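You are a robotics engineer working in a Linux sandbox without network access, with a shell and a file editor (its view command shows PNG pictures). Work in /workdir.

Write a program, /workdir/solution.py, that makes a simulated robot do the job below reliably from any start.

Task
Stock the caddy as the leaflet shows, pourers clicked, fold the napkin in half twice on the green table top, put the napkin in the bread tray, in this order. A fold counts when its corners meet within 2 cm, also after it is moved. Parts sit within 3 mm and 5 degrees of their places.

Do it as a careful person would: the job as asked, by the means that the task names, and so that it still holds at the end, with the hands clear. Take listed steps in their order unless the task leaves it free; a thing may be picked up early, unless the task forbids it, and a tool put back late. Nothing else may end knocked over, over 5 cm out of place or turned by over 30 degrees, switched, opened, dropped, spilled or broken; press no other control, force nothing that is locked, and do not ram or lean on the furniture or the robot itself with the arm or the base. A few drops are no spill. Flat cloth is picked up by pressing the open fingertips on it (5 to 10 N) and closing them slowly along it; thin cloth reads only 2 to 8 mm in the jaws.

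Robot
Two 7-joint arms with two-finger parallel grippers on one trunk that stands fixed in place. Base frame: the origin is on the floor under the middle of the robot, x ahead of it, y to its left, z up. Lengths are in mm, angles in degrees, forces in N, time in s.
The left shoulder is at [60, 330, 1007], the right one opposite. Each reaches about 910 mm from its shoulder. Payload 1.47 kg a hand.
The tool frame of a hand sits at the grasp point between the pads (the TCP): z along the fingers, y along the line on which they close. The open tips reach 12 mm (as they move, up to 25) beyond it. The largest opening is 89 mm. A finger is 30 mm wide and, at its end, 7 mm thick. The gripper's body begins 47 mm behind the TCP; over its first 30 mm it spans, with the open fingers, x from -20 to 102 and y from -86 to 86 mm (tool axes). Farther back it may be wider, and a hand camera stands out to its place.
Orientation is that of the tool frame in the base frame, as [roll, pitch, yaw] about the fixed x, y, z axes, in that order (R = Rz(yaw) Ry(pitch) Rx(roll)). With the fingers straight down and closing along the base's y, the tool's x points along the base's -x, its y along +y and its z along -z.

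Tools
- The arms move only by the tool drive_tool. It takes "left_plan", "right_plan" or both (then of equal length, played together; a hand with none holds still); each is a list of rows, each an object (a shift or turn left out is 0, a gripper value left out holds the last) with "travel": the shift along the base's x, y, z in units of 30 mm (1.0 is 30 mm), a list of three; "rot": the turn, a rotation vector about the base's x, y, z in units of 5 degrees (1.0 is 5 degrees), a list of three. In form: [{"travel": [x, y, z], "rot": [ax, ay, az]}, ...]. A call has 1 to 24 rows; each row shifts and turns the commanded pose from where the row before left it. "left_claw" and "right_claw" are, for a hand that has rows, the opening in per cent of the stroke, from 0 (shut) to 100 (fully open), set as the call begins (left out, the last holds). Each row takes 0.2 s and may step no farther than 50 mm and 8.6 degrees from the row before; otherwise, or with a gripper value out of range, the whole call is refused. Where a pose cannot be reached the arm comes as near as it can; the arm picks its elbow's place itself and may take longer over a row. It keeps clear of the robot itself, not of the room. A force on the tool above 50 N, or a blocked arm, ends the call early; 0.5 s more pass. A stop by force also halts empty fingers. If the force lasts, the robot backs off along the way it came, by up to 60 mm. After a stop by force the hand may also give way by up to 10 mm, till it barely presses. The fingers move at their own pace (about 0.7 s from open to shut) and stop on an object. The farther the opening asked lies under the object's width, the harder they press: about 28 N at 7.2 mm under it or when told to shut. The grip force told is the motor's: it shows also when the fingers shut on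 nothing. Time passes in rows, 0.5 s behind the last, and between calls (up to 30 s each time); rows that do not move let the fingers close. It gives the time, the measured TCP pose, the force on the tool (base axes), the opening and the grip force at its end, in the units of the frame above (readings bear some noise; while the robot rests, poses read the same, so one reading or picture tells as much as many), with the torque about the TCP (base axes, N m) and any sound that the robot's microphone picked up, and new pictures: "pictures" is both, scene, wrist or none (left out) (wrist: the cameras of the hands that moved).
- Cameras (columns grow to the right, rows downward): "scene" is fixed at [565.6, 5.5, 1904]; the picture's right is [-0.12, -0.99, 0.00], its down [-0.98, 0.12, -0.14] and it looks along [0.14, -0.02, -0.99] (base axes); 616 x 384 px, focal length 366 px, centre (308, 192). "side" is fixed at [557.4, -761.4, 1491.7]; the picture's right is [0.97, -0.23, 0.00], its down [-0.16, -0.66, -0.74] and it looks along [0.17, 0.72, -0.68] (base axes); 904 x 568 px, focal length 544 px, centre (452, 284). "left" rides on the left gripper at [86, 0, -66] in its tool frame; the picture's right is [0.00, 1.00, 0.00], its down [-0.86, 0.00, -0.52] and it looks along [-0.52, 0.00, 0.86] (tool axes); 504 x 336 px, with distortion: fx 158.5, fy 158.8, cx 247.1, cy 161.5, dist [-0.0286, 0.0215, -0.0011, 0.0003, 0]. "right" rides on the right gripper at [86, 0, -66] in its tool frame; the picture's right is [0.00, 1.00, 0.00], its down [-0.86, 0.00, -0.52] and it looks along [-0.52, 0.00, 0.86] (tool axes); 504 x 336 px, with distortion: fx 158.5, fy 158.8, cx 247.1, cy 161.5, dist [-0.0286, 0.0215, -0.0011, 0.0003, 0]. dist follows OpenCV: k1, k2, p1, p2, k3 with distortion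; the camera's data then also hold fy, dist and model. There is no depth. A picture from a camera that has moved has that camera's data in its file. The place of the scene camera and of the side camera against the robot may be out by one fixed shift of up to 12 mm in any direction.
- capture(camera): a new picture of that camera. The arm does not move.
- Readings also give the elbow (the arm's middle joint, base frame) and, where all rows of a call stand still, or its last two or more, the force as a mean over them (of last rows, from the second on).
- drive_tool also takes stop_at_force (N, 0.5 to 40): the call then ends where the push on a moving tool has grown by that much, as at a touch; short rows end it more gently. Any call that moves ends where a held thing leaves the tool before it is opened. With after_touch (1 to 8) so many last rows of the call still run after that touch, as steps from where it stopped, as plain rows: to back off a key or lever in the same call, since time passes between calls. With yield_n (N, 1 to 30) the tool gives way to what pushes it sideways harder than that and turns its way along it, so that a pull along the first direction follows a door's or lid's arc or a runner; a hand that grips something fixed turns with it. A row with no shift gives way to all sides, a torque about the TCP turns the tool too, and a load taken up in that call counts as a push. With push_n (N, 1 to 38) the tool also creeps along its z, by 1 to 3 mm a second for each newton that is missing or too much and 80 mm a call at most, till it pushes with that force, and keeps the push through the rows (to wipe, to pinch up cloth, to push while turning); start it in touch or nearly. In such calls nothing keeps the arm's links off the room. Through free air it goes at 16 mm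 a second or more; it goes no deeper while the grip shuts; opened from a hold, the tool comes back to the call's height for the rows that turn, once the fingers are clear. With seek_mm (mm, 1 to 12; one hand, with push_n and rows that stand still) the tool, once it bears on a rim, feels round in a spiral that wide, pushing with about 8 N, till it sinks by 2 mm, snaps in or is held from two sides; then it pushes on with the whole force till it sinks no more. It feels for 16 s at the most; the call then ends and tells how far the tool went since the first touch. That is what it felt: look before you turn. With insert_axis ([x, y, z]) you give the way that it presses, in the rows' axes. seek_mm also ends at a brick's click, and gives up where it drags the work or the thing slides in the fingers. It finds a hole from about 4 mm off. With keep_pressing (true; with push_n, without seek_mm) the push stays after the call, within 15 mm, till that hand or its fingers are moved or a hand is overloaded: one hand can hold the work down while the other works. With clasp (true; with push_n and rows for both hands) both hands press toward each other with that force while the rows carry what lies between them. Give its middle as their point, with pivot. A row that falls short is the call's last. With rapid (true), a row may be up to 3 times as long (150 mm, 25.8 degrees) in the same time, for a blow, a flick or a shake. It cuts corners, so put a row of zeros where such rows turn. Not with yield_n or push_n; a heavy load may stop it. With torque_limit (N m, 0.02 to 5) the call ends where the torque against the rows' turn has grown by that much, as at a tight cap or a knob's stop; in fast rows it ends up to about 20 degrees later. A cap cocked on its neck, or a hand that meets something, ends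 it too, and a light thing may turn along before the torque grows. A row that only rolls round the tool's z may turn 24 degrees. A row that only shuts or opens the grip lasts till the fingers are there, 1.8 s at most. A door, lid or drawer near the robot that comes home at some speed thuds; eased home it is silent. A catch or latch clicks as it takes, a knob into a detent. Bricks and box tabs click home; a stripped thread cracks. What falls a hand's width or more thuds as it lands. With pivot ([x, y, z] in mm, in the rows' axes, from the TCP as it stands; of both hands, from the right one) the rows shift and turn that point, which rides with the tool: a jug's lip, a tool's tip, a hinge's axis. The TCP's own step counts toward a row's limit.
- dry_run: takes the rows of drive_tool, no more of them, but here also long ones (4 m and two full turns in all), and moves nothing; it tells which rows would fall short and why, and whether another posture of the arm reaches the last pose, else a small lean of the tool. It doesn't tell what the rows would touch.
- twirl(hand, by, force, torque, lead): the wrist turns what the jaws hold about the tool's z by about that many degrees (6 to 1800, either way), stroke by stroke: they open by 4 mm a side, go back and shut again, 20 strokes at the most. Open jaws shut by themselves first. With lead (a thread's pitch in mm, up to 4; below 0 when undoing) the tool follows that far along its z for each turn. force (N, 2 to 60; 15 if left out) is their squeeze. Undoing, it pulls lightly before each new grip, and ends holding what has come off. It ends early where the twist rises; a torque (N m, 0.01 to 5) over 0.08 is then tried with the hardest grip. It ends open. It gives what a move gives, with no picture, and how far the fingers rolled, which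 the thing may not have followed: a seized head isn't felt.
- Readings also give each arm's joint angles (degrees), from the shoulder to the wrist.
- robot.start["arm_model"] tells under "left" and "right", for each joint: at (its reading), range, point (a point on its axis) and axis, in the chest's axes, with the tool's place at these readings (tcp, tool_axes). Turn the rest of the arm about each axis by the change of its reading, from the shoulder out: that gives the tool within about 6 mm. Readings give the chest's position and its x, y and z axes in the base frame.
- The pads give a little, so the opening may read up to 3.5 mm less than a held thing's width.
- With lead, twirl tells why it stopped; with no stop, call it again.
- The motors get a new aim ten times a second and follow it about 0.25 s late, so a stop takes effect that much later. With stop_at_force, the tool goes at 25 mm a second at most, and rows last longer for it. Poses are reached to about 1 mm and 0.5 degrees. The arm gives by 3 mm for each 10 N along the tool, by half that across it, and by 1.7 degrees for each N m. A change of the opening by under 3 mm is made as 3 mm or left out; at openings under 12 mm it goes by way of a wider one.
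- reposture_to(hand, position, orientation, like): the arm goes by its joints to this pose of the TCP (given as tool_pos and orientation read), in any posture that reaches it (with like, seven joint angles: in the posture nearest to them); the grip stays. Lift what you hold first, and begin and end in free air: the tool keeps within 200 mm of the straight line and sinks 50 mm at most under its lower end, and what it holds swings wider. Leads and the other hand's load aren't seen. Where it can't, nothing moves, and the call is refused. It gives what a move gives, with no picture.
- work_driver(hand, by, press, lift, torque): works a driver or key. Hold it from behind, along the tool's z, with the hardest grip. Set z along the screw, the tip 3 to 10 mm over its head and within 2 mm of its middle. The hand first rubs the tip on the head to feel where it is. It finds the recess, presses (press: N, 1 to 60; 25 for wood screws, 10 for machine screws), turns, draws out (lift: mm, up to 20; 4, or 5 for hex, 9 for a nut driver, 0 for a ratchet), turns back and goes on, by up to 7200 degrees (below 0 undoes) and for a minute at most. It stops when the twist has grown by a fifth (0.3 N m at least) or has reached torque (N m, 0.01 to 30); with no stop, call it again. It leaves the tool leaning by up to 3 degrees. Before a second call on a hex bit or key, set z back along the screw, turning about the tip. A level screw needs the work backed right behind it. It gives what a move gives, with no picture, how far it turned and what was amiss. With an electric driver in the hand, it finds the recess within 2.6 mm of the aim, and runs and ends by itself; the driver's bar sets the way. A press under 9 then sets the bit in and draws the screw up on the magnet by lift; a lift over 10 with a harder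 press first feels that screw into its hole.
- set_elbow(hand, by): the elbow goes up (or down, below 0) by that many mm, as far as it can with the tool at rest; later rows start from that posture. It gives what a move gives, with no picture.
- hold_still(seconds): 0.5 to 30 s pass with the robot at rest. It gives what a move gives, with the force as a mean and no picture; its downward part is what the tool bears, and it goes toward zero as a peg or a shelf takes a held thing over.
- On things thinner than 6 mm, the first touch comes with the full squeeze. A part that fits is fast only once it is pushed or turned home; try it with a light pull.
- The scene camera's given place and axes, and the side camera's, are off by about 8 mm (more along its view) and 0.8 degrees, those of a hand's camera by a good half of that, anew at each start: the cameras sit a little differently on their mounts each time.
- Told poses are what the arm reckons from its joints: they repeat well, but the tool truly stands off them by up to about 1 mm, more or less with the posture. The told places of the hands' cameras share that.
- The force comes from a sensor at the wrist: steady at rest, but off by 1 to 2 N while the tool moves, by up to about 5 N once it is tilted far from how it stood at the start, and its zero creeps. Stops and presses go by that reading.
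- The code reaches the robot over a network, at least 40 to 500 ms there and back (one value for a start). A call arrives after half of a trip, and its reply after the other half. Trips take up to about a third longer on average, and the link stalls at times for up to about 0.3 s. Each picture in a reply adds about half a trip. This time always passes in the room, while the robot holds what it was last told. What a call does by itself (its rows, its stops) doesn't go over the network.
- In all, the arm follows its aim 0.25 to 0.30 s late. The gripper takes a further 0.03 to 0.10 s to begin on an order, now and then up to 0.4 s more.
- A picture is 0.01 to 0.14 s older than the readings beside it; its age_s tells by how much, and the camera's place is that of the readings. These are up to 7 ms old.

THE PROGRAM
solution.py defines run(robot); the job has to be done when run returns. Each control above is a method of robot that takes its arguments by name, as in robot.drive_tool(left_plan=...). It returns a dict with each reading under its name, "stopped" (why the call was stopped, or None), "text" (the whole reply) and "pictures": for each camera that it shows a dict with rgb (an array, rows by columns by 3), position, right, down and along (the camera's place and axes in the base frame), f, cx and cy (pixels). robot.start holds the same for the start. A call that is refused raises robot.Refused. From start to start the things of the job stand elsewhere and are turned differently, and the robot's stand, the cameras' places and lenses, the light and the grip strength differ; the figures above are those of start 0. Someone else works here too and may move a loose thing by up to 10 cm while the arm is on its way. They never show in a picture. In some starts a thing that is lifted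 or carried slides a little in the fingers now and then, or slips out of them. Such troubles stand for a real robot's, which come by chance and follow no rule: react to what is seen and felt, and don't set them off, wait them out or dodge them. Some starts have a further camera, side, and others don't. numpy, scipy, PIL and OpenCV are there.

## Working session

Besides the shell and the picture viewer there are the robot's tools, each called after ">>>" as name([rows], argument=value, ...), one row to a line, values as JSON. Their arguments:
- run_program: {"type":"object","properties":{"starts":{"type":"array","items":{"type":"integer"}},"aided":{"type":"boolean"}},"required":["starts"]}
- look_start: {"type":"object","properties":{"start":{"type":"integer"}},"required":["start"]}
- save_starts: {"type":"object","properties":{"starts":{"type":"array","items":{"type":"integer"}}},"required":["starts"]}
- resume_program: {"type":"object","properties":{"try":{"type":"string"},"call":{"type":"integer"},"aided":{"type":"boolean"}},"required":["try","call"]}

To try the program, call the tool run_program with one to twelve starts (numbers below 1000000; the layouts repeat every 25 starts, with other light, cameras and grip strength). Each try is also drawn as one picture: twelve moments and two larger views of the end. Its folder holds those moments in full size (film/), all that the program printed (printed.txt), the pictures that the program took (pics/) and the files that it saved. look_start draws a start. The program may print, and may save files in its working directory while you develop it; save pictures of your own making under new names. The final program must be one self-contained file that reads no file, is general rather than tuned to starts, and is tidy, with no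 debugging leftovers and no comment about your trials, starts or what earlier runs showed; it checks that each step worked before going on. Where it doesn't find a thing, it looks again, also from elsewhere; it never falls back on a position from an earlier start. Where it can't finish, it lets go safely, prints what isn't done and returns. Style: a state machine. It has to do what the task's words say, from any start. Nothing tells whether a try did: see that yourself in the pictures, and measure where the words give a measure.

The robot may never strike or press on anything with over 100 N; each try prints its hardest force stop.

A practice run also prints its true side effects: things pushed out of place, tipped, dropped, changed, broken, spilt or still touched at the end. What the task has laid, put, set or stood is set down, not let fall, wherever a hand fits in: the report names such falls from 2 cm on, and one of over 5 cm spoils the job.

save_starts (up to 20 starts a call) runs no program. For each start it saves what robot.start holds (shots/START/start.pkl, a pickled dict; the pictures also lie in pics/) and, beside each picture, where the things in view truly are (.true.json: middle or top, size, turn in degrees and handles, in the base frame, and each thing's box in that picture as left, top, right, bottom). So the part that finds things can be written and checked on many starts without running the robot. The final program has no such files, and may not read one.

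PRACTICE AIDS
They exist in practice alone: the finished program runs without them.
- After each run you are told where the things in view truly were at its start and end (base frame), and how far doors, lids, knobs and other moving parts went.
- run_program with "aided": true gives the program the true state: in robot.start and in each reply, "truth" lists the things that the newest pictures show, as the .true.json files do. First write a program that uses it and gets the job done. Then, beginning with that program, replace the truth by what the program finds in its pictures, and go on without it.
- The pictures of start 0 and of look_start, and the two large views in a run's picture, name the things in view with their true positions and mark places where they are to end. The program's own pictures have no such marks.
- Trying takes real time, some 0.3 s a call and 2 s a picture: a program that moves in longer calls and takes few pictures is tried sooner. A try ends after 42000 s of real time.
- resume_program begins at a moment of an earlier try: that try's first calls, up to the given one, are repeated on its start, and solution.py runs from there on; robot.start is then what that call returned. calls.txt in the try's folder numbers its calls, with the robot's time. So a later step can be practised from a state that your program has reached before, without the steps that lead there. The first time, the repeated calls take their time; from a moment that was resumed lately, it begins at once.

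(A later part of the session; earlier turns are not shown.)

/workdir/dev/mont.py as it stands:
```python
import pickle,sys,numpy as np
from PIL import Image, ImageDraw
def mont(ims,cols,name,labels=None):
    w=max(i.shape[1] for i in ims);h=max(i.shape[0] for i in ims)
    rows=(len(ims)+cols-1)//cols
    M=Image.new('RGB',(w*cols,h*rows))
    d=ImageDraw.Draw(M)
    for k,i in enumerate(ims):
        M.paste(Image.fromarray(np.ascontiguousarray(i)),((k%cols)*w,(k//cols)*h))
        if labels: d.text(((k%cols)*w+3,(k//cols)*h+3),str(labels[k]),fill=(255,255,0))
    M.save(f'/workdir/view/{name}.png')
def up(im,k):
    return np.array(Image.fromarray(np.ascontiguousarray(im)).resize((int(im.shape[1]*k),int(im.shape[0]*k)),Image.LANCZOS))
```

```bash
cd /workdir && cat src/f_caddy.py src/h_run.py dev/hook.py dev/lib.py dev/build.sh
```

```text
# ---------------------------------------------------------------- the caddy's states

TABLE_GUESS = 740.0        # only starts the calibration, which measures the table's height
OVERVIEW = vec(680, -250, 1150)
SURVEY_SPOTS = (((690, -420), (540, -380), (540, -130), (690, -90)),
                ((760, -500), (560, -520), (600, -250), (560, 20), (760, 0)))
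LOOK_HEIGHT = 320.0        # of the camera over the table; the hand then clears the stocked caddy
LIFT_OFF = 24.0


class Stocking:
    """The states that stock the caddy with the right hand. Each returns the next one."""

    hand = "right"

    def __init__(self, arms, afterwards):
        self.arms, self.afterwards = arms, afterwards
        self.steps = list(LEAFLET)
        self.parts = []
        self.tries = Counter()
        self.caddy = self.part = self.plan = self.gripped = self.held = self.first_look = None

    @property
    def step(self):
        return self.steps[0]

    @property
    def table(self):
        return self.caddy.p[2] - CADDY_SIZE[2]

    def attempt(self, what, most):
        """Counts a try at something within the present step."""
        self.tries[what, len(self.steps)] += 1
        if self.tries[what, len(self.steps)] > most:
            raise Trouble(f"could not {what}")

    def others(self):
        return [part for part in self.parts if part is not self.part]

    def obstacles(self):
        return np.vstack([part.skin() for part in self.others()] + [caddy_skin(self.caddy)])

    def seat(self):
        """Where the present step's part is to stand."""
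        mouth = self.caddy.apply(vec(WELLS[self.step.well][:2], 0))
        for part in self.parts:
            if part.seated and part.kind == self.step.onto:
                mouth = vec((mouth[:2] + part.top[:2]) / 2, part.top[2])
        return standing(mouth - self.step.depth * UP, self.caddy.yaw)

    def look_from(self, spot, height=LOOK_HEIGHT, gap=STROKE):
        """Rises clear of everything and looks straight down on the spot."""
        here, there = self.arms.pose(self.hand), camera_at(vec(spot[:2], self.table + height))
        if here.p[2] < there.p[2] - 30:
            self.arms.move(self.hand, here.at_height(there.p[2]))
        return self.arms.look(self.hand, there, gap=gap)

    def follow_caddy(self, view, parts):
        """Keeps the caddy's pose, and that of the parts in it, up to date."""
        caddy, agree, seen = fit_caddy(view, self.caddy, parts)
        if seen > 60 and agree < 0.7 * seen:
            caddy = find_caddy(view, self.caddy.p[2], parts)
        elif agree < 60:
            caddy = None
        if caddy:
            for part in self.parts:
                if part.seated:
                    part.pose = caddy @ self.caddy.inverse() @ part.pose
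            self.caddy = caddy

    def unmoved(self, view):
        """False if the view shows bare table where a loose part should be."""
        for part in self.parts:
            if not part.seated and (likeness(view, part, self.parts, "green") or 0) > 0.8:
                print(f"The {part.kind} is not where it was.")
                return False
        return True

    def calibrate_right(self):
        arms = self.arms
        self.attempt("find the caddy", 3)
        aside = (self.tries.total() - 1) * vec(-40, 110, 0)
        views = [arms.look(self.hand, camera_at(OVERVIEW + aside), gap=STROKE)]
        caddy = find_caddy(views[0], TABLE_GUESS + CADDY_SIZE[2], z_known=False)
        if caddy is None:
            return self.calibrate_right
        for offset, heading, tilt in (((-10, 0), 0, 31), ((-40, 55), 50, 31), ((-95, 0), 0, 56), ((-40, -65), -50, 31)):
            views.append(arms.look(self.hand, camera_at(caddy.p + vec(offset, 265), heading, tilt)))
        mount, self.caddy, share = calibrate(views, caddy, (20, 20, 20, 5))
        if share < 0.7:
            return self.calibrate_right
        arms.mounts[self.hand] = mount
        return self.calibrate_left

    def calibrate_left(self):
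        arms = self.arms
        self.attempt("calibrate the left camera", 2)
        arms.move(self.hand, rest_pose(self.hand).shifted(vec(0, -90, 0)))
        views = [arms.look("left", camera_at(self.caddy.p + vec(offset, 275), heading, tilt), gap=STROKE)
                 for offset, heading, tilt in (((-70, 175), 0, 35), ((-90, 145), -40, 40), ((-110, 95), -80, 35))]
        arms.move("left", rest_pose("left"))
        mount, _, share = calibrate(views, self.caddy, (0.3, 0.3, 0.01, 0.05))
        if share < 0.6:
            return self.calibrate_left
        arms.mounts["left"] = mount
        return self.find_parts

    def find_parts(self):
        """Finds all loose parts anew; what is missing is sought again from other places."""
        self.attempt(f"find the {self.step.kind}", 5)
        seated = [part for part in self.parts if part.seated]
        wanted = [step.kind for step in self.steps]
        for spots in SURVEY_SPOTS:
            views = [self.look_from(spot, LOOK_HEIGHT + 25) for spot in spots]
            views.append(self.look_from(OVERVIEW, OVERVIEW[2] - self.table))
            self.follow_caddy(views[-1], seated)
            loose = survey(views, self.table, wanted, seated)
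            if len(loose) == len(wanted):
                break
        self.parts = seated + loose
        return self.choose if any(part.kind == self.step.kind for part in loose) or not self.part else self.check

    def choose(self):
        """Picks the part for this step, makes sure that all is as known, and plans the transfer."""
        choices = [part for part in self.parts if part.kind == self.step.kind and not part.seated]
        if not choices:
            return self.find_parts
        self.arms.clicked = False
        self.attempt(f"bring the {self.step.kind} to its place", 6)
        view = self.look_from(choices[0].pose.p, gap=choices[0].shape.width + OPENING)
        self.follow_caddy(view, self.parts)
        if not self.unmoved(view):
            return self.find_parts
        ways = []
        for self.part in choices:
            ways += [(plan, self.part) for plan in
                     plan_transfer(self.hand, self.part, self.seat(), self.step.depth, self.obstacles())]
        for self.plan, self.part in sorted(ways, key=lambda way: -way[0].worth):
            pick = grasp_frame(self.part.shape, self.plan.pick_heading, self.plan.tilt).shifted(self.part.pose.p)
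            place = grasp_frame(self.part.shape, self.plan.place_heading, self.plan.tilt).shifted(self.seat().p)
            if self.plan.room > 1 and self.arms.can_reach(self.hand, pick, place.shifted(self.plan.way_out[-1]), place):
                return self.take
        raise Trouble(f"there is no room to take the {self.step.kind}")

    def take(self):
        arms, part, shape = self.arms, self.part, self.part.shape

        def grasp():
            heading = part.pose.yaw if shape.plate else self.plan.pick_heading
            return grasp_frame(shape, heading, self.plan.tilt).shifted(part.pose.p), heading

        hover = grasp()[0].shifted(max(shape.height - shape.grip_low + 10, 35) * UP)
        view = arms.look(self.hand, hover.at_height(arms.pose(self.hand).p[2]), hover)
        pose, share = fit_part([view], part, self.parts)
        if share < 0.45 or np.linalg.norm(pose.p - part.pose.p) > 5 or not self.unmoved(view):
            return self.find_parts
        part.pose = pose
        target, heading = grasp()
        stopped = arms.move(self.hand, target.at_height(hover.p[2]), target.shifted(5 * UP), step=20)
        if not stopped and arms.move(self.hand, target, step=5, stop_at_force=5):
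            arms.shift(self.hand, 0.7 * UP)
        if arms.pose(self.hand).p[2] < target.p[2] + 4:
            arms.stay(self.hand, gap=0)
        if abs(arms.gap(self.hand) - shape.width + 1) > 3:
            arms.stay(self.hand, gap=shape.width + OPENING)
            return self.find_parts
        self.first_look = arms.look(self.hand)
        self.gripped = self.held = self.first_look.tool.inverse() @ standing(part.pose.p, heading)
        self.gripped.p[1] = 0.0
        return self.lift

    def follow_part(self, view):
        """Keeps the part's pose in the jaws up to date, and gives how far it has slid down."""
        slide = slide_in_jaws(self.first_look, view, self.part.shape, self.gripped)
        self.held = self.gripped @ Pose(slide)
        self.part.pose = view.tool @ self.held
        return -slide[2]

    def lift(self):
        """Lifts the part off the table. If it doesn't come along as it should, it is set down for a new grip."""
        arms = self.arms
        arms.shift(self.hand, LIFT_OFF * UP, step=8)
        view = arms.look(self.hand)
        if not self.holding():
            return self.lost
        if self.follow_part(view) < 8:
            return self.carry
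        print(f"The {self.step.kind} has slid in the jaws.")
        arms.shift(self.hand, -(LIFT_OFF + 5) * UP, step=4, stop_at_force=3)
        arms.stay(self.hand, gap=self.part.shape.width + OPENING)
        self.part.pose = standing(vec(self.part.pose.p[:2], self.table), self.part.pose.yaw)
        return self.choose

    def holding(self):
        return self.arms.gap(self.hand) > self.part.shape.width - 4

    def seated_tool(self):
        """The tool's pose at which the held part stands on its seat."""
        seat = self.seat()
        return standing(seat.p, seat.yaw if self.part.shape.plate else self.plan.place_heading) @ self.held.inverse()

    def carry(self):
        arms = self.arms
        start, end = arms.pose(self.hand), self.seated_tool().shifted(self.plan.way_out[1])
        z = carry_height(start, end, self.part.shape, self.held, self.obstacles())
        stopped = arms.move(self.hand, start.at_height(z), end.at_height(z), end, step=25)
        return self.lost if stopped or not self.holding() else self.aim

    def aim(self):
        """Looks at the caddy and at the part in the jaws, and brings the part just over its seat."""
        arms = self.arms
        self.attempt(f"seat the {self.step.kind}", 6)
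        view = arms.look(self.hand, self.seated_tool().shifted(self.plan.way_out[1]))
        if not self.holding():
            return self.lost
        self.follow_part(view)
        self.follow_caddy(view, self.parts)
        above = self.seated_tool().shifted(self.plan.way_out[0])
        if arms.move(self.hand, above, step=5, stop_at_force=5):
            return self.aim if self.holding() else self.lost
        arms.settle(self.hand, above)
        return self.insert if self.holding() else self.lost

    def insert(self):
        """Lowers the part by feel. Where it bears on a rim, the hand feels round for the opening."""
        arms, goal, depth = self.arms, self.seated_tool(), self.step.depth

        def short():
            return arms.pose(self.hand).p[2] - goal.p[2]

        for force in (6, 13):
            if short() > 1.5 and not arms.clicked:
                arms.shift(self.hand, -(short() + 8 + force * GIVE) * UP, step=4, stop_at_force=force)
        if short() > depth - 4 and self.holding():
            arms.stay(self.hand, push_n=10, seek_mm=5, insert_axis=[0, 0, -1])
        arms.ease(self.hand)
        if not self.holding():
            return self.lost
        if short() > depth - 4:
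            self.follow_part(arms.look(self.hand))
            goal = self.seated_tool()
        # A part that stops short of its seat each time, however it is aimed, has slid down in the jaws unseen.
        if short() > depth - 4 + 3 * self.tries["leave the rim", len(self.steps)]:
            self.attempt("leave the rim", 3)
            arms.move(self.hand, goal.shifted(self.plan.way_out[0] + 5 * UP), step=10)
            return self.aim
        arms.stay(self.hand, gap=self.part.shape.width + RELEASE)
        foot = (arms.pose(self.hand) @ self.held).p
        self.part.pose = standing(vec(foot[:2], self.seat().p[2]), self.caddy.yaw)
        self.held = arms.pose(self.hand).inverse() @ standing(self.part.pose.p, (arms.pose(self.hand) @ self.held).yaw)
        return self.click if self.step.clicks and not arms.clicked else self.withdraw

    def click(self):
        """Presses the pourer home with the fingertips on its cap, on both sides of the spout."""
        arms = self.arms
        self.attempt("click the pourer", 3)
        R = facing(self.plan.place_heading, self.plan.tilt)
        cap = self.part.pose.p + (self.part.shape.pieces[0][-1][1] + 2) * UP
        on_cap = Pose(cap - R @ vec(-PAD_WIDTH / 2, 0, tip_reach(13)), R)
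        arms.move(self.hand, arms.pose(self.hand).at_height(on_cap.p[2] + 6), on_cap.shifted(6 * UP), step=15)
        arms.stay(self.hand, gap=13)
        arms.move(self.hand, on_cap.shifted(-10 * UP), step=3, stop_at_force=4)
        for force in (18, 28, 38):
            if not arms.clicked:
                arms.stay(self.hand, rows=3, push_n=force, insert_axis=arms.downwards(self.hand).tolist())
        if not arms.clicked:
            arms.shift(self.hand, 6 * GIVE * arms.downwards(self.hand), step=2)
        arms.ease(self.hand, rise=6)
        arms.stay(self.hand, gap=self.part.shape.width + RELEASE)
        return self.withdraw if arms.clicked else self.click

    def withdraw(self):
        here, base = self.arms.pose(self.hand), self.seated_tool()
        way = [Pose(vec(here.p[:2], base.p[2]) + shift, here.R) for shift in self.plan.way_out]
        self.arms.move(self.hand, *[pose for pose in way if pose.p[2] > here.p[2]], step=25)
        return self.check

    def check(self):
        """Looks from above and from the front whether the part stands in its place."""
        part, seat = self.part, self.seat()
        height = max(LOOK_HEIGHT - 20, seat.p[2] + part.shape.height - self.table + 190)
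        views = [self.look_from(seat.p - back * towards(seat.yaw), height) for back in (0, 110)]
        part.pose = seat
        self.follow_caddy(views[0], self.parts)
        part.pose = self.seat()
        pose, share = fit_part(views, part, self.parts, spread=(3, 3, 3))
        if share < 0.4 or np.linalg.norm(pose.p - part.pose.p) > 5:
            print(f"The {part.kind} is not in its place.")
            return self.find_parts
        part.pose = standing(vec((pose.p[:2] + part.pose.p[:2]) / 2, seat.p[2]), seat.yaw)
        if self.step.clicks and not self.arms.clicked:
            above = grasp_frame(part.shape, self.plan.place_heading, self.plan.tilt).shifted(part.pose.p)
            self.arms.move(self.hand, *[above.shifted(shift) for shift in self.plan.way_out[:0:-1]],
                           above.shifted(30 * UP), gap=part.shape.width + RELEASE)
            return self.click
        self.parts = self.others() + [part]
        part.seated, self.part = True, None
        self.steps.pop(0)
        return self.choose if self.steps else self.afterwards

    def lost(self):
        print(f"The {self.step.kind} has left the jaws.")
        self.arms.stay(self.hand, gap=self.part.shape.width + OPENING)
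        return self.find_parts


# ---------------------------------------------------------------- the job

def run(robot):
    arms = Arms(robot)
    stocking = Stocking(arms, None)
    arms.reposture("left")
    arms.reposture("right")
    state = stocking.calibrate_right
    try:
        while state:
            state = state()
    except (Trouble, robot.Refused) as trouble:
        print("Not done:", trouble)


# ======== dev hook
import builtins,pickle,traceback,functools,time
_log=open('log.txt','w'); _S={'t':0,'shots':[],'state':'','last':None,'truth':[]}
def log(*a): builtins.print(*[np.round(x,2) if isinstance(x,(np.ndarray,float,np.floating)) else x for x in a],file=_log,flush=True)
def print(*a): log('PRINT',*a); builtins.print(f"{_S['t']:.0f}s",*a)
class Spy:
    def __init__(s,r): s.r=r; s.start=r.start; s.Refused=r.Refused; s.n=0; _S['last']=r.start
    def __getattr__(s,name):
        def call(**k):
            s.n+=1
            try: r=getattr(s.r,name)(**k)
            except s.r.Refused as e: log('  #%d'%s.n,name,'REFUSED',e); raise
            if name=='capture':
                _S['shots'].append((f"{len(_S['shots'])} {_S['state']}",k['camera'],r,{a:b for a,b in _S['last'].items() if a not in('pictures','truth')})); _S['truth']=r.get('truth') or []
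                log('  #%d'%s.n,'shot',len(_S['shots'])-1,k['camera'],*[(t['own_corners']) for t in _S['truth'] if t['name']=='napkin' and 'Fold' in _S['state']])
            elif name=='dry_run':
                if 'short' in r['text']: log('  #%d'%s.n,r['text'][:200])
            else:
                _S['last']=r; _S['t']=r['t']
                for h in ('left','right'):
                    if h+'_plan' in k or k.get('hand')==h:
                        log('  #%d'%s.n,r['t'],h[0],len(k.get(h+'_plan',[])),{a:b for a,b in k.items() if a in('stop_at_force','push_n','seek_mm')} or '',r[h+'_tool_pos'],'F',r[h+'_ft_force'],'gap',r[h+'_finger_gap'],(r['stopped'] or '')[:110],r.get('heard',''),*[l[:150] for l in r['text'].split('\n') if 'short' in l])
            return r
        return call
def _wrap(name,show):
    f=globals()[name]
    def g(*a,**k):
        r=f(*a,**k)
        try: show(r,*a,**k)
        except Exception: log(traceback.format_exc())
        return r
    globals()[name]=g
def _true(kind,p):
    c=[t for t in _S['truth'] if t['name']==kind and 'centre' in t]
    return min(c,key=lambda t:np.linalg.norm(np.array(t['centre'])-p)) if c else None
def _fp(r,views,part,*a,**k):
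    if len(views)<=2:
        mid=r[0].apply(part.shape.height/2*UP); t=_true(part.kind,mid)
        log('    fit',part.kind,r[0].p,'moved',r[0].p-part.pose.p,'yaw',r[0].yaw,'share',r[1],*(('err',mid-t['centre'],'tilt',t['tilt'],'yaw',t['yaw']+90) if t else ()))
_wrap('fit_part',_fp)
_wrap('survey',lambda r,*a:log('    survey',*[(p.kind,np.round(p.pose.p[:2]).tolist(),(lambda t:t and round(float(np.linalg.norm(p.pose.p[:2]-t['centre'][:2])),1))(_true(p.kind,p.pose.p))) for p in r]))
_wrap('calibrate',lambda r,*a:log('    calibrate',r[0],r[1].p,r[1].yaw,r[2]))
_wrap('fit_caddy',lambda r,*a:log('    caddy',r[0].p,r[0].yaw,r[1],r[2]))
_wrap('slide_in_jaws',lambda r,*a:r.any() and log('    SLIDE',r))
def _states(cls):
    for n,f in list(vars(cls).items()):
        if callable(f) and f.__code__.co_argcount==1 and n not in('step','table','others','obstacles','seat','holding','seated_tool'):
            def mk(f,n):
                @functools.wraps(f)
                def g(s):
                    old=_S['state']; _S['state']=f'{cls.__name__}.{n}'
                    log(_S['state'],s.step.kind if getattr(s,'steps',None) else '',*((s.plan,) if n=='take' and cls is Stocking else ()))
                    r=f(s)
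                    if n in('aim','lift') and cls is Stocking:
                        mid=s.part.pose.apply(s.part.shape.height/2*UP); t=_true(s.part.kind,mid)
                        if t: log('    INHAND',n,s.part.kind,'true-belief',t['centre']-mid,'tilt',t['tilt'],'lean',s.part.pose.lean)
                    return r
                return g
            setattr(cls,n,mk(f,n))
for _c in ('Stocking','Folding'):
    if _c in globals(): _states(globals()[_c])
_run=run
def run(robot):
    try: _run(Spy(robot))
    except Exception: log(traceback.format_exc()); builtins.print('CRASH',traceback.format_exc()[-400:])
    pickle.dump(_S['shots'],open('explore.pkl','wb'))
import glob,pickle,json,sys,time
src=''.join(open(f).read() for f in sorted(glob.glob('/workdir/src/[a-z]_*.py')))
exec(compile(src,'src','exec'))
np.set_printoptions(precision=2,suppress=True,linewidth=160)
def true_parts(truth):
    out=[]
    for t in truth:
        if t['name'] in SHAPES and 'centre' in t:
            out.append(Part(t['name'],standing(vec(t['centre'][:2],t['foot_top_z'][0]),wrap(t['yaw']+90,180))))
    return out
def layout(s):
    seen={}
    for f in glob.glob(f'/workdir/shots/{s%25}/pics/*.true.json'):
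        T=json.load(open(f)); T=T if isinstance(T,list) else T.get('things',T)
        for t in T:
            if 'centre' in t: seen[(t['name'],tuple(t['centre']))]=t
    return list(seen.values())
sys.path.insert(0,'/workdir/dev')
from mont import mont,up
def load(run):
    S=pickle.load(open(glob.glob(f'/workdir/runs/{run}')[0]+'/explore.pkl','rb')); return {s[0]:s for s in S}
def view_of(s,mount=np.zeros(6)):
    tag,h,r,l=s[:4]
    return View(r['pictures'][h],mount,Pose(l[h+'_tool_pos'],spin('xyz',l[h+'_orientation'])),l[h+'_finger_gap'])
RUNS=['010_start0','010_start1','010_start2','010_start5','010_start8','010_start14','009_start9','009_start3']
def shots(run): return pickle.load(open(glob.glob(f'/workdir/runs/{run}')[0]+'/explore.pkl','rb'))
#!/bin/bash
cd /workdir; cat src/[a-z]_*.py "$@" > solution.py; python3 -m pyflakes solution.py 2>/dev/null; python3 -c "import ast;ast.parse(open('solution.py').read())"; wc -l solution.py
```

```bash
cd /workdir && cat dev/base.py dev/e3.py dev/show.py; ls runs | tail -30
```

```text
import numpy as np, cv2, pickle, math
from scipy.spatial.transform import Rotation as Rot
def rpy(o): return Rot.from_euler('xyz',o,degrees=True).as_matrix()
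def gf(heading=0.,tilt=0.,flip=True):
    R=np.diag([1.,-1.,-1.]) if flip else np.diag([-1.,1.,-1.])
    return Rot.from_euler('z',heading,degrees=True).as_matrix()@Rot.from_euler('y',-tilt,degrees=True).as_matrix()@R
class H:
    def __init__(s,robot):
        s.r=robot; s.last=robot.start; s.shots=[]
        s.cmd={h:s.pose(h) for h in ('left','right')}
    def pose(s,h): return np.array(s.last[h+'_tool_pos'],float), rpy(s.last[h+'_orientation'])
    def sync(s):
        s.cmd={h:s.pose(h) for h in ('left','right')}
    def path(s,ways,step=40,turn=7.5,claw=None,tail=0,quiet=False,**k):
        # ways: {hand:[(p,R),...]}
        rows={h:[] for h in ways}
        cur={h:s.cmd[h] for h in ways}
        for i in range(len(next(iter(ways.values())))):
            n=1;D={}
            for h in ways:
                p,R=ways[h][i]; p=np.array(p,float)
                if R is None: R=cur[h][1]
                d=p-cur[h][0]; rv=Rot.from_matrix(R@cur[h][1].T).as_rotvec(degrees=True)
                n=int(max(n,np.ceil(np.linalg.norm(d)/step),np.ceil(np.linalg.norm(rv)/turn))); D[h]=(d,rv); cur[h]=(p,R)
            for h in ways: rows[h]+=[{'travel':(D[h][0]/n/30).tolist(),'rot':(D[h][1]/n/5).tolist()}]*n
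        for h in ways: rows[h]+=[{'travel':[0,0,0]}]*tail
        N=len(rows[h])
        for i in range(0,N,24):
            a={h+'_plan':rows[h][i:i+24] for h in ways}
            if claw is not None:
                for h in ways: a[h+'_claw']=claw
            s.last=s.r.drive_tool(**a,**k)
            if s.last['stopped']: print('STOP',s.last['stopped']); break
        for h in ways:
            p1,R1=s.pose(h)
            if not quiet: print(h[0],'t',s.last['t'],'p',np.round(p1,1),'err',np.round(p1-cur[h][0],1),round(np.degrees(Rot.from_matrix(R1@cur[h][1].T).magnitude()),2),'F',s.last[h+'_ft_force'],'gap',s.last[h+'_finger_gap'],s.last[h+'_finger_force'])
            s.cmd[h]=cur[h]
            if s.last['stopped'] or k.get('push_n') or np.linalg.norm(p1-cur[h][0])>8: s.cmd[h]=(p1,cur[h][1])
        return s.last
    def go(s,h,p,R=None,**k): return s.path({h:[(p,R)]},**k)
    def stay(s,hs,n=1,**k): return s.path({h:[s.cmd[h]] for h in hs},tail=n-1,**k)
    def snap(s,c,tag=''):
        r=s.r.capture(camera=c); s.shots.append((tag,c,r,s.last))
        for t in r.get('truth',[]) or []:
            if t['name']=='napkin': print('  nap',tag,t.get('own_corners'),t.get('lies_open'),t.get('top_z'))
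        return r
    def save(s): pickle.dump([(t,c,r,{k:v for k,v in l.items() if k!='pictures'}) for t,c,r,l in s.shots],open('explore.pkl','wb'))
    def repost(s,h,p,R,like):
        o=Rot.from_matrix(R).as_euler('xyz',degrees=True)
        s.last=s.r.reposture_to(hand=h,position=[float(v) for v in p],orientation=[float(v) for v in o],like=like)
        print('repost',h,s.last['t'],s.last[h+'_tool_pos'],s.last[h+'_joint angles'],s.last['stopped'])
        s.cmd[h]=(np.array(p,float),R)
    def home(s):
        for h,y in (('left',330),('right',-330)):
            s.repost(h,[480,y,1080],gf(0,0),[0,-5,0,105,0,75,0])
    def nap(s):
        return np.array([t for t in s.shots[-1][2]['truth'] if t['name']=='napkin'][0]['own_corners'])
def RY(a): return Rot.from_euler('y',-a,degrees=True).as_matrix()
def RX(a): return Rot.from_euler('x',a,degrees=True).as_matrix()
def tip(p,R): return (np.array(p,float)-R[:,2]*25,R)
KEY={451.3:9,435.0:15,429.6:24,382.6:20,437.4:2,453.8:23}
import builtins
_log=open('log.txt','w')
def print(*a,**k): builtins.print(*a,file=_log,flush=True)
def RZ(a): return Rot.from_euler('z',a,degrees=True).as_matrix()
def run(robot):
    h=H(robot); B=('left','right')
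    rot2,fold2={9:(0,1),15:(1,0),24:(0,0),20:(1,1)}[KEY[robot.start['left_tool_pos'][0]]]
    builtins.print('two-hand turn',rot2,'two-hand fold2',fold2)
    h.home()
    Rs={'left':gf(90,0),'right':gf(-90,0)}
    def slide(pts,d,R):
        hs=list(pts)
        h.path({k:[tip([*pts[k],800],R[k]),tip([*pts[k],746],R[k])] for k in hs},claw=0)
        h.stay(hs,2,push_n=5,insert_axis=[0,0,-1])
        h.path({k:[(h.cmd[k][0]+[*d,0],None)] for k in hs},push_n=5,step=15,insert_axis=[0,0,-1])
        h.path({k:[(h.cmd[k][0]+[0,0,35],None)] for k in hs}); h.sync()
    def take(ys,R,T=45,claw=50):
        hs=list(ys)
        h.path({k:[tip([465,ys[k],780],RY(T)@R[k]),tip([465,ys[k],735],RY(T)@R[k]),tip([494,ys[k],741],RY(T)@R[k])] for k in hs},claw=claw,step=25)
        h.stay(hs,1,claw=0); h.snap(hs[0],'pinch')
    def fold(ys,R,T=45):
        hs=list(ys)
        h.path({k:[tip([490,ys[k],770],RY(T)@R[k]),tip([450,ys[k],840],RY(T)@R[k]),tip([545,ys[k],885],RY(T/2)@R[k])] for k in hs},step=22)
        h.snap('side','top'); c=h.nap(); far=c[c[:,2]<750]; 
        X={k:far[np.argmin(abs(far[:,1]-ys[k]))][0] for k in hs}
        dy=far[:,1].max()/2+far[:,1].min()/2-c[c[:,2]>750][:,1].max()/2-c[c[:,2]>750][:,1].min()/2
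        h.path({k:[tip([X[k]-80,ys[k]+dy/2,820],R[k]),tip([X[k]-20,ys[k]+dy,754],R[k])] for k in hs},step=22)
        h.snap('side','end')
        h.stay(hs,1,claw=40)
        h.path({k:[(h.cmd[k][0]+[0,0,70],None)] for k in hs},step=30)
    h.path({k:[tip([590,y,900],Rs[k])] for k,y in (('left',250),('right',-40))},claw=0)
    slide({'left':(590,250),'right':(590,-40)},(-78,-10),Rs)
    ys={'left':252,'right':-58}
    take(ys,Rs); fold(ys,Rs)
    if rot2:
        R={'left':RX(15)@Rs['left'],'right':RY(15)@RX(15)@Rs['right']}; R['left']=Rs['left']
        C=np.array([650,92])
        P=lambda a:{'left':C+RZ(a)[:2,:2]@[0,90],'right':C+RZ(a)[:2,:2]@[0,-90]}
        h.path({k:[tip([*P(0)[k],800],R[k]),tip([*P(0)[k],747],R[k])] for k in B},claw=0)
        h.snap('side','fold1')
        h.stay(B,2,push_n=5,insert_axis=[0,0,-1])
        z={k:h.cmd[k][0]-[*P(0)[k],0] for k in B}
        h.path({k:[(z[k]+[*P(a)[k],0],(RZ(a)@R[k]) if k=='left' else R[k]) for a in np.linspace(0,-91,14)[1:]] for k in B},push_n=5,insert_axis=[0,0,-1])
        h.path({k:[(h.cmd[k][0]+[0,0,50],None)] for k in B}); h.sync()
        h.path({k:[tip([560,y,850],Rs[k])] for k,y in (('left',250),('right',-60))})
    else:
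        h.path({'right':[tip([560,-150,900],Rs['right'])],'left':[([650,92,820],gf(0,0))]},claw=100)
        h.snap('side','fold1')
        h.go('left',[650,92,758]); h.stay(['left'],2,push_n=7)
        h.path({'left':[(h.cmd['left'][0],gf(-91,0))]},push_n=7)
        h.go('left',h.cmd['left'][0]+[0,0,60]); h.sync()
        h.path({'left':[([600,200,850],gf(0,0)),tip([560,250,850],Rs['left'])]})
    h.snap('side','turned'); c=h.nap()
    near=c[c[:,0]<640]; x0=near[:,0].mean(); y0=near[:,1].mean()
    R2={'left':RX(-18)@Rs['left'],'right':RX(18)@Rs['right']}
    if abs(x0-483)>4:
        slide({'left':(560,y0+80)},(483-x0,0),Rs)
        h.snap('side','slid')
    if fold2:
        ys={'left':y0+145,'right':y0+16}; take(ys,R2); fold(ys,R2)
        h.go('right',*tip([520,-200,950],Rs['right']))
    else:
        h.go('right',*tip([520,-200,950],Rs['right']))
        ys={'left':y0+80}; take(ys,Rs); fold(ys,Rs)
    h.go('left',*tip([560,y0+80,870],Rs['left']))
    h.snap('side','fold2');h.snap('left','fold2'); c=h.nap()
    slide({'left':(c[:,0].mean()-100,y0+80)},(483+160-c[:,0].mean(),0),Rs)
    h.snap('left','over')
    take({'left':y0+80},Rs,claw=65)
    h.path({'left':[tip([490,y0+80,790],RY(45)@Rs['left']),tip([540,y0+80,880],RY(35)@Rs['left']),tip([600,y0+80,950],RY(25)@Rs['left'])]},step=22)
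    h.snap('side','hang')
    tr=[t for t in robot.start['truth'] if t['name']=='bread tray' and 'top' in t][0]
    a=tr['yaw']+90; u=RZ(a)[:,0]; C=np.array([*tr['top'][:2],0]); R=RZ(a)@RY(25)@Rs['left']
    h.path({'left':[tip(C+u*75+[0,0,950],R),tip(C+u*75+[0,0,905],R)]},step=25)
    h.snap('side','over tray')
    h.path({'left':[tip(C+u*20+[0,0,860],R),tip(C-u*35+[0,0,805],R),tip(C-u*62+[0,0,760],R)]},step=15)
    h.snap('side','down')
    h.stay(['left'],1,claw=25)
    h.path({'left':[(h.cmd['left'][0]-R[:,2]*50,None),([*(C[:2]-[40,0]),900],gf(0,30))]})
    h.snap('side','done');h.snap('left','done')
    h.save()
import sys,glob; sys.path.insert(0,'/workdir/dev')
from mont import *
import cv2
run=sorted(glob.glob('/workdir/runs/*'))[-1] if len(sys.argv)<2 or sys.argv[1]=='-' else glob.glob(f'/workdir/runs/{sys.argv[1]}*')[0]
S=pickle.load(open(run+'/explore.pkl','rb'))
if len(sys.argv)>2: S=eval('S['+sys.argv[2]+']')
ims=[]
for t,c,r,l in S:
    p=r['pictures'][c]; im=p['rgb']
    if c in('side','scene'):
        d=np.array([690,100,760])-p['position']; z=d@p['along']; u=p['cx']+p['f']*(d@p['right'])/z; v=p['cy']+p['f']*(d@p['down'])/z
        k=504/(p['f']*720/z)
        im=cv2.warpAffine(im,np.array([[k,0,252-k*u],[0,k,168-k*v]]),(504,336),flags=cv2.INTER_CUBIC)
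    ims.append(im)
mont(ims,3,'a',[f'{t} {c}' for t,c,r,l in S])
010_start14
010_start2
010_start5
010_start8
011_start10
011_start11
011_start12
011_start3
011_start4
011_start6
011_start7
011_start9
012_start11
012_start13
012_start16
012_start17
012_start18
012_start19
012_start21
012_start22
012_start36
012_start61
013_start11
013_start12
013_start13
013_start17
013_start19
013_start22
013_start3
013_start61
```

```bash
cd /workdir && grep -n -A3 "Stocking.check" runs/013_start22/log.txt | grep -c . ; grep -h "fit .*shaker" runs/013_start{22,19,3,17}/log.txt | cut -c1-200; tail -22 runs/013_start11/log.txt | cut -c1-260; cat /tmp/mk.py
```

```text
64
    fit salt shaker [ 604.49 -104.69  741.65] moved [-0.18 -0.85 -0.  ] yaw -0.0 share 1.0 err [2.49 1.31 2.15] tilt 0 yaw 8.0
    fit salt shaker [ 778.28 -162.27  748.29] moved [-0.67  0.51 -1.36] yaw -0.15 share 0.88 err [1.28 1.73 0.79] tilt 0 yaw -23.0
    fit pepper shaker [ 607.41 -193.58  741.65] moved [ 0.75  0.52 -0.  ] yaw 0.0 share 0.94 err [2.41 1.42 2.15] tilt 0 yaw -5.0
    fit pepper shaker [ 781.71 -282.85  740.79] moved [ 2.63 -0.27 -8.86] yaw -0.34 share 0.68 err [ 5.71  1.15 -6.71] tilt 0 yaw -10.0
    fit pepper shaker [ 781.75 -282.48  740.66] moved [ 2.83  0.06 -8.99] yaw -0.36 share 0.65 err [ 5.75  1.52 -6.84] tilt 0 yaw -10.0
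    fit pepper shaker [ 781.31 -282.14  741.75] moved [ 2.72 -0.13 -7.9 ] yaw -0.45 share 0.68 err [ 5.31  1.86 -5.75] tilt 0 yaw -10.0
    fit pepper shaker [ 777.61 -283.09  741.65] moved [-3.08 -0.18  0.  ] yaw 0.0 share 0.65 err [ 1.61  0.91 -5.85] tilt 0 yaw -10.0
    fit pepper shaker [ 779.49 -282.1   748.8 ] moved [ 0.44  0.   -0.85] yaw -0.14 share 0.75 err [1.49 1.9  1.3 ] tilt 0 yaw -46.0
    fit salt shaker [645.1  -95.94 738.22] moved [ 1.33  0.69 -0.  ] yaw -0.0 share 0.98 err [ 0.1   1.06 -1.28] tilt 0 yaw 26.0
    fit salt shaker [ 774.84 -166.09  745.67] moved [-1.14 -0.99 -0.55] yaw -0.02 share 0.86 err [-1.16 -0.09 -1.83] tilt 0 yaw -5.0
    fit pepper shaker [ 673.31 -318.61  738.22] moved [ 1.98 -1.18 -0.  ] yaw -0.0 share 0.84 err [ 0.31  0.39 -1.28] tilt 0 yaw 2.0
    fit pepper shaker [ 779.39 -284.61  737.4 ] moved [ 3.2   0.14 -8.83] yaw -0.15 share 0.64 err [  3.39  -0.61 -10.1 ] tilt 0 yaw 9.0
    fit pepper shaker [ 775.36 -285.07  738.23] moved [-2.31  0.22  0.  ] yaw 0.0 share 0.59 err [-0.64 -1.07 -9.27] tilt 0 yaw 9.0
    fit pepper shaker [ 779.45 -284.34  738.13] moved [ 3.34  0.01 -8.1 ] yaw -0.12 share 0.72 err [ 3.45 -0.34 -9.37] tilt 0 yaw 9.0
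    fit pepper shaker [ 779.99 -284.26  737.12] moved [ 3.99  0.06 -9.11] yaw -0.28 share 0.74 err [  3.99  -0.26 -10.38] tilt 0 yaw 9.0
    fit pepper shaker [ 775.39 -284.83  738.23] moved [-3.08  0.14  0.  ] yaw 0.0 share 0.56 err [-0.61 -0.83 -9.27] tilt 0 yaw 9.0
    fit pepper shaker [ 779.72 -283.88  738.35] moved [ 3.58  0.78 -7.87] yaw -0.02 share 0.71 err [ 3.72  0.12 -9.15] tilt 0 yaw 9.0
    fit salt shaker [ 624.31 -148.99  738.79] moved [1.38 1.19 0.  ] yaw 0.0 share 0.91 err [-0.69  0.01 -0.71] tilt 0 yaw -8.0
    fit salt shaker [ 776.3  -167.01  747.63] moved [-0.04 -0.46  0.84] yaw 0.22 share 0.79 err [-1.7  -1.01  0.13] tilt 0 yaw -35.0
    fit pepper shaker [ 612.23 -246.52  738.78] moved [1.49 2.59 0.  ] yaw -0.0 share 0.78 err [-0.77 -0.52 -0.72] tilt 0 yaw -6.0
    fit pepper shaker [ 779.38 -286.76  739.77] moved [ 2.6  -0.45 -7.02] yaw 0.3 share 0.71 err [ 3.38 -0.76 -7.73] tilt 0 yaw -5.0
    fit pepper shaker [ 778.7  -286.85  740.6 ] moved [ 2.47 -0.66 -6.18] yaw 0.14 share 0.67 err [ 2.7  -0.85 -6.9 ] tilt 0 yaw -5.0
    fit pepper shaker [ 779.47 -286.7   739.96] moved [ 2.92 -0.49 -6.82] yaw 0.11 share 0.64 err [ 3.47 -0.7  -7.54] tilt 0 yaw -5.0
    fit pepper shaker [ 778.94 -286.91  741.34] moved [ 2.56 -0.56 -5.44] yaw 0.24 share 0.72 err [ 2.94 -0.91 -6.16] tilt 0 yaw -5.0
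    fit pepper shaker [ 779.1  -286.85  740.89] moved [ 2.76 -0.91 -5.89] yaw 0.06 share 0.71 err [ 3.1  -0.85 -6.61] tilt 0 yaw -5.0
    fit pepper shaker [ 779.55 -286.88  739.62] moved [ 2.72 -0.39 -7.17] yaw 0.28 share 0.75 err [ 3.55 -0.88 -7.88] tilt 0 yaw -5.0
    fit salt shaker [ 631.94 -167.35  738.15] moved [ 0.24 -0.72  0.  ] yaw 0.0 share 0.93 err [-0.06  0.65 -1.35] tilt 0 yaw 2.0
    fit salt shaker [ 777.7  -163.35  752.41] moved [0.87 0.47 6.26] yaw -0.21 share 0.83 err [-0.3   0.65  4.91] tilt 0 yaw 5.0
    fit salt shaker [ 778.65 -163.58  752.28] moved [0.82 0.73 6.13] yaw -0.27 share 0.83 err [0.65 0.42 4.78] tilt 0 yaw 5.0
    fit salt shaker [ 777.85 -162.98  748.65] moved [1.09 0.69 2.5 ] yaw 0.01 share 0.87 err [-0.15  1.02  1.15] tilt 0 yaw 5.0
    fit pepper shaker [ 619.96 -236.84  738.15] moved [-2.12  0.27  0.  ] yaw -0.0 share 0.81 err [ 0.96  1.16 -1.35] tilt 0 yaw -4.0
    fit pepper shaker [ 780.72 -284.51  739.04] moved [ 2.45 -0.37 -7.1 ] yaw -0.6 share 0.67 err [ 3.72  1.49 -8.46] tilt 0 yaw -5.0
    fit pepper shaker [ 780.16 -284.59  739.  ] moved [ 3.84 -1.44 -7.14] yaw -0.13 share 0.73 err [ 3.16  1.41 -8.5 ] tilt 0 yaw -5.0
    fit pepper shaker [ 780.33 -284.92  737.72] moved [ 3.86 -1.72 -8.42] yaw -0.15 share 0.68 err [ 3.33  1.08 -9.78] tilt 0 yaw -5.0
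    fit pepper shaker [ 779.8  -284.95  738.08] moved [ 3.87 -1.34 -8.06] yaw -0.23 share 0.69 err [ 2.8   1.05 -9.42] tilt 0 yaw -5.0
    fit pepper shaker [ 779.58 -284.95  738.18] moved [ 3.3  -1.46 -7.96] yaw -0.18 share 0.7 err [ 2.58  1.05 -9.32] tilt 0 yaw -5.0
    fit pepper shaker [ 779.82 -284.98  737.92] moved [ 3.72 -1.52 -8.23] yaw -0.27 share 0.65 err [ 2.82  1.02 -9.58] tilt 0 yaw -5.0
  #281 461.4 r 6  [650.4, -420.5, 983.9] F [-0.4, -0.2, 0.3] gap 88.8  
  #282 shot 75 right
  #283 464.0 r 5  [499.9, -379.9, 985.0] F [-0.4, -0.3, 0.1] gap 88.8  
  #284 shot 76 right
  #285 467.1 r 7  [500.7, -129.9, 984.8] F [-0.4, -0.4, 0.0] gap 88.8  
  #286 shot 77 right
  #287 469.8 r 5  [633.6, -95.5, 984.4] F [-0.3, -0.4, 0.1] gap 88.8   right hand out of reach, approached as far as the arm can: row 4 (row 4: joint 1 at its end (1 is at the shoulder); short by 17.0 mm and 0.0 degrees)
  #288 shot 78 right
  #289 471.6 r 2  [634.0, -97.5, 989.1] F [-0.5, -0.5, 0.1] gap 88.8   right hand out of reach, approached as far as the arm can: row 1 (row 1: joint 1 at its end (1 is at the shoulder); short by 28.0 mm and 0.0 degrees)
  #290 473.8 r 5  [640.3, -249.2, 1049.1] F [-0.6, -0.6, 0.0] gap 88.8  
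  #291 shot 79 right
    caddy [ 810.   -225.42  762.6 ] -0.07 115 140
    survey ('salt shaker', [631.0, -151.0], 0.3) ('pepper shaker', [625.0, -240.0], 1.2)
Stocking.choose salt shaker
  #292 477.4 r 5  [590.7, -150.7, 959.6] F [-0.6, -0.5, 0.3] gap 48.3  
  #293 shot 80 right
    caddy [ 808.95 -225.78  762.6 ] -0.39 109 143
  #294 right hand would fall short: row 2, 3 (row 2: joint 1 at its end (1 is at the shoulder); short by 35.0 mm and 4.0 degrees; another posture of the arm reaches the last pose)
  #295 right hand would fall short: row 2, 3 (row 2: joint 1 at its end (1 is at the shoulder); short by 96.0 mm and 25.0 degrees; another posture of the arm reaches the last pose)
  #296 right hand would fall short: row 2, 3 (row 2: joint 1 at its end (1 is at the shoulder); short by 37.0 mm and 5.0 degrees; another posture of the arm reaches the last pose)
  #297 right hand would fall short: row 2, 3 (row 2: joint 1 at its end (1 is at the shoulder); short by 102.0 mm and 14.0 degrees; another posture of the arm reaches the last pose)
PRINT Not done: there is no room to take the salt shaker
import sys; sys.path.insert(0,'dev')
from lib import *
CAL={}
for d in sorted(glob.glob('runs/01[12]_*')):
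    V=[view_of(s) for s in shots(d[5:])[:5]]
    m,c,q=calibrate(V,find_caddy(V[0],762,z_known=False),(20,20,20,5)); CAL[d[5:]]=(m,(c.p,c.yaw))
pickle.dump(CAL,open('dev/cal2.pkl','wb'))
# in-hand groups
G=[]
for run,(m,(cp,cy)) in CAL.items():
    S=shots(run); cur=None
    for i,s in enumerate(S):
        gap=s[3]['right_finger_gap']; 
        if s[1]!='right' or s[3]['right_finger_force']<15 or gap<5: cur=None; continue
        tcp=vec(s[3]['right_tool_pos'])
        t=min([t for t in s[2]['truth'] if t['name'] in SHAPES and 'centre' in t and abs(SHAPES[t['name']].width-gap)<4],key=lambda t:np.linalg.norm(t['centre']-tcp))
        if cur is None: cur=(run,t['name'],m,cp-[810,-225,762],[]); G.append(cur)
        cur[4].append(((s[0],s[1],{'pictures':s[2]['pictures']},s[3]),vec(t['centre']),t['tilt'],t['yaw']))
pickle.dump(G,open('/tmp/inhand.pkl','wb')); print(len(G))
```

```bash
cd /workdir && for s in 11 12 13 61; do echo == $s; cat runs/013_start$s/printed.txt | cut -c1-160| head -30; done; grep -n -B28 -A6 "left the jaws" runs/013_start12/log.txt | cut -c1-220
```

```text
== 11
477s Not done: there is no room to take the salt shaker
== 12
167s The toothpick cover is not where it was.
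202s The vinegar bottle has left the jaws.
244s The vinegar bottle is not in its place.
285s The vinegar bottle is not in its place.
326s The vinegar bottle is not in its place.
367s The vinegar bottle is not in its place.
367s Not done: could not find the vinegar bottle
== 13
188s The toothpick cover is not where it was.
213s The toothpick cover is not where it was.
236s The toothpick cover is not where it was.
258s The toothpick cover is not where it was.
280s The toothpick cover is not where it was.
304s The toothpick cover is not where it was.
304s Not done: could not find the pourer
== 61
275s The toothpick cover is not where it was.
181-  #125 177.6 r 5  [650.3, -91.4, 983.6] F [-0.2, -0.4, 0.7] gap 88.6  
182-  #126 shot 39 right
183-  #127 179.2 r 2  [650.0, -90.3, 1049.4] F [-0.4, -0.1, 0.4] gap 88.6  
184-  #128 181.1 r 5  [640.5, -250.6, 1048.8] F [-0.1, -0.3, 0.8] gap 88.6  
185-  #129 shot 40 right
186-    caddy [ 808.56 -225.66  761.3 ] 0.23 198 222
187-    survey ('vinegar bottle', [702.0, -340.0], 0.6) ('toothpick pot', [633.0, -322.0], 1.4) ('salt shaker', [625.0, -130.0], 2.5) ('pepper shaker', [617.0, -234.0], 3.4) ('toothpick cover', [536.0, -252.0], 1.7) ('po
188-Stocking.choose vinegar bottle
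189-  #130 185.5 r 4  [662.8, -340.2, 958.3] F [-0.4, -0.1, 0.8] gap 56.5  
190-  #131 shot 41 right
191-    caddy [ 808.36 -225.08  761.3 ] 0.25 200 224
192-Stocking.take vinegar bottle Plan(room=np.float64(8.915213582763558), worth=np.float64(10.515213582763558), tilt=32, pick_heading=np.float64(-0.8988411473180717), place_heading=np.float64(18.254329970332524), way_out
193-  #133 188.9 r 4  [700.4, -339.3, 877.0] F [-0.3, 0.1, 0.8] gap 56.5  
194-  #134 shot 42 right
195-    fit vinegar bottle [ 702.51 -340.26  739.3 ] moved [ 0.07 -0.18 -0.  ] yaw 0.0 share 0.7 err [-0.49 -0.26 -0.7 ] tilt 0 yaw 17.0
196-  #135 191.4 r 6  [700.2, -339.9, 793.3] F [-0.4, 0.2, 0.8] gap 56.5  
197-  #136 192.4 r 1 {'stop_at_force': 5} [700.2, -341.3, 789.6] F [-0.1, 0.1, 0.5] gap 56.5  
198-  #137 194.2 r 1  [700.1, -341.1, 789.6] F [-0.2, 0.2, 0.9] gap 43.9  
199-  #138 195.1 r 1  [700.1, -341.1, 789.6] F [0.0, -0.3, 0.6] gap 43.9  
200-  #139 shot 43 right
201-Stocking.lift vinegar bottle
202-  #140 197.0 r 3  [700.2, -340.7, 813.3] F [-0.4, 0.1, -1.2] gap 43.9  
203-  #141 197.9 r 1  [700.3, -340.9, 813.1] F [-0.5, 0.0, -1.4] gap 43.9  
204-  #142 shot 44 right
205-    INHAND lift vinegar bottle true-belief [ 0.3  -0.13  1.2 ] tilt 0 lean 0.0
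206-Stocking.carry vinegar bottle
207-  #143 201.8 r 9  [791.3, -299.6, 876.7] F [-0.3, 0.4, 0.7] gap 15.8 stopped in row 9 (right hand): the held thing left the tool; the commanded pose is now the measured one 
208-Stocking.lost vinegar bottle
209:PRINT The vinegar bottle has left the jaws.
210-  #144 203.2 r 1  [791.3, -299.5, 876.6] F [-0.5, -0.1, 0.4] gap 56.2  
211-Stocking.find_parts vinegar bottle
212-  #145 204.5 r 3  [790.9, -299.5, 982.8] F [-0.4, 0.1, 0.3] gap 56.2  
213-  #146 206.5 r 6  [649.9, -419.8, 984.2] F [-0.2, 0.5, 0.7] gap 88.9  
214-  #147 shot 45 right
215-  #148 208.7 r 5  [500.9, -379.4, 984.0] F [-0.6, -0.1, 0.5] gap 88.9  
```

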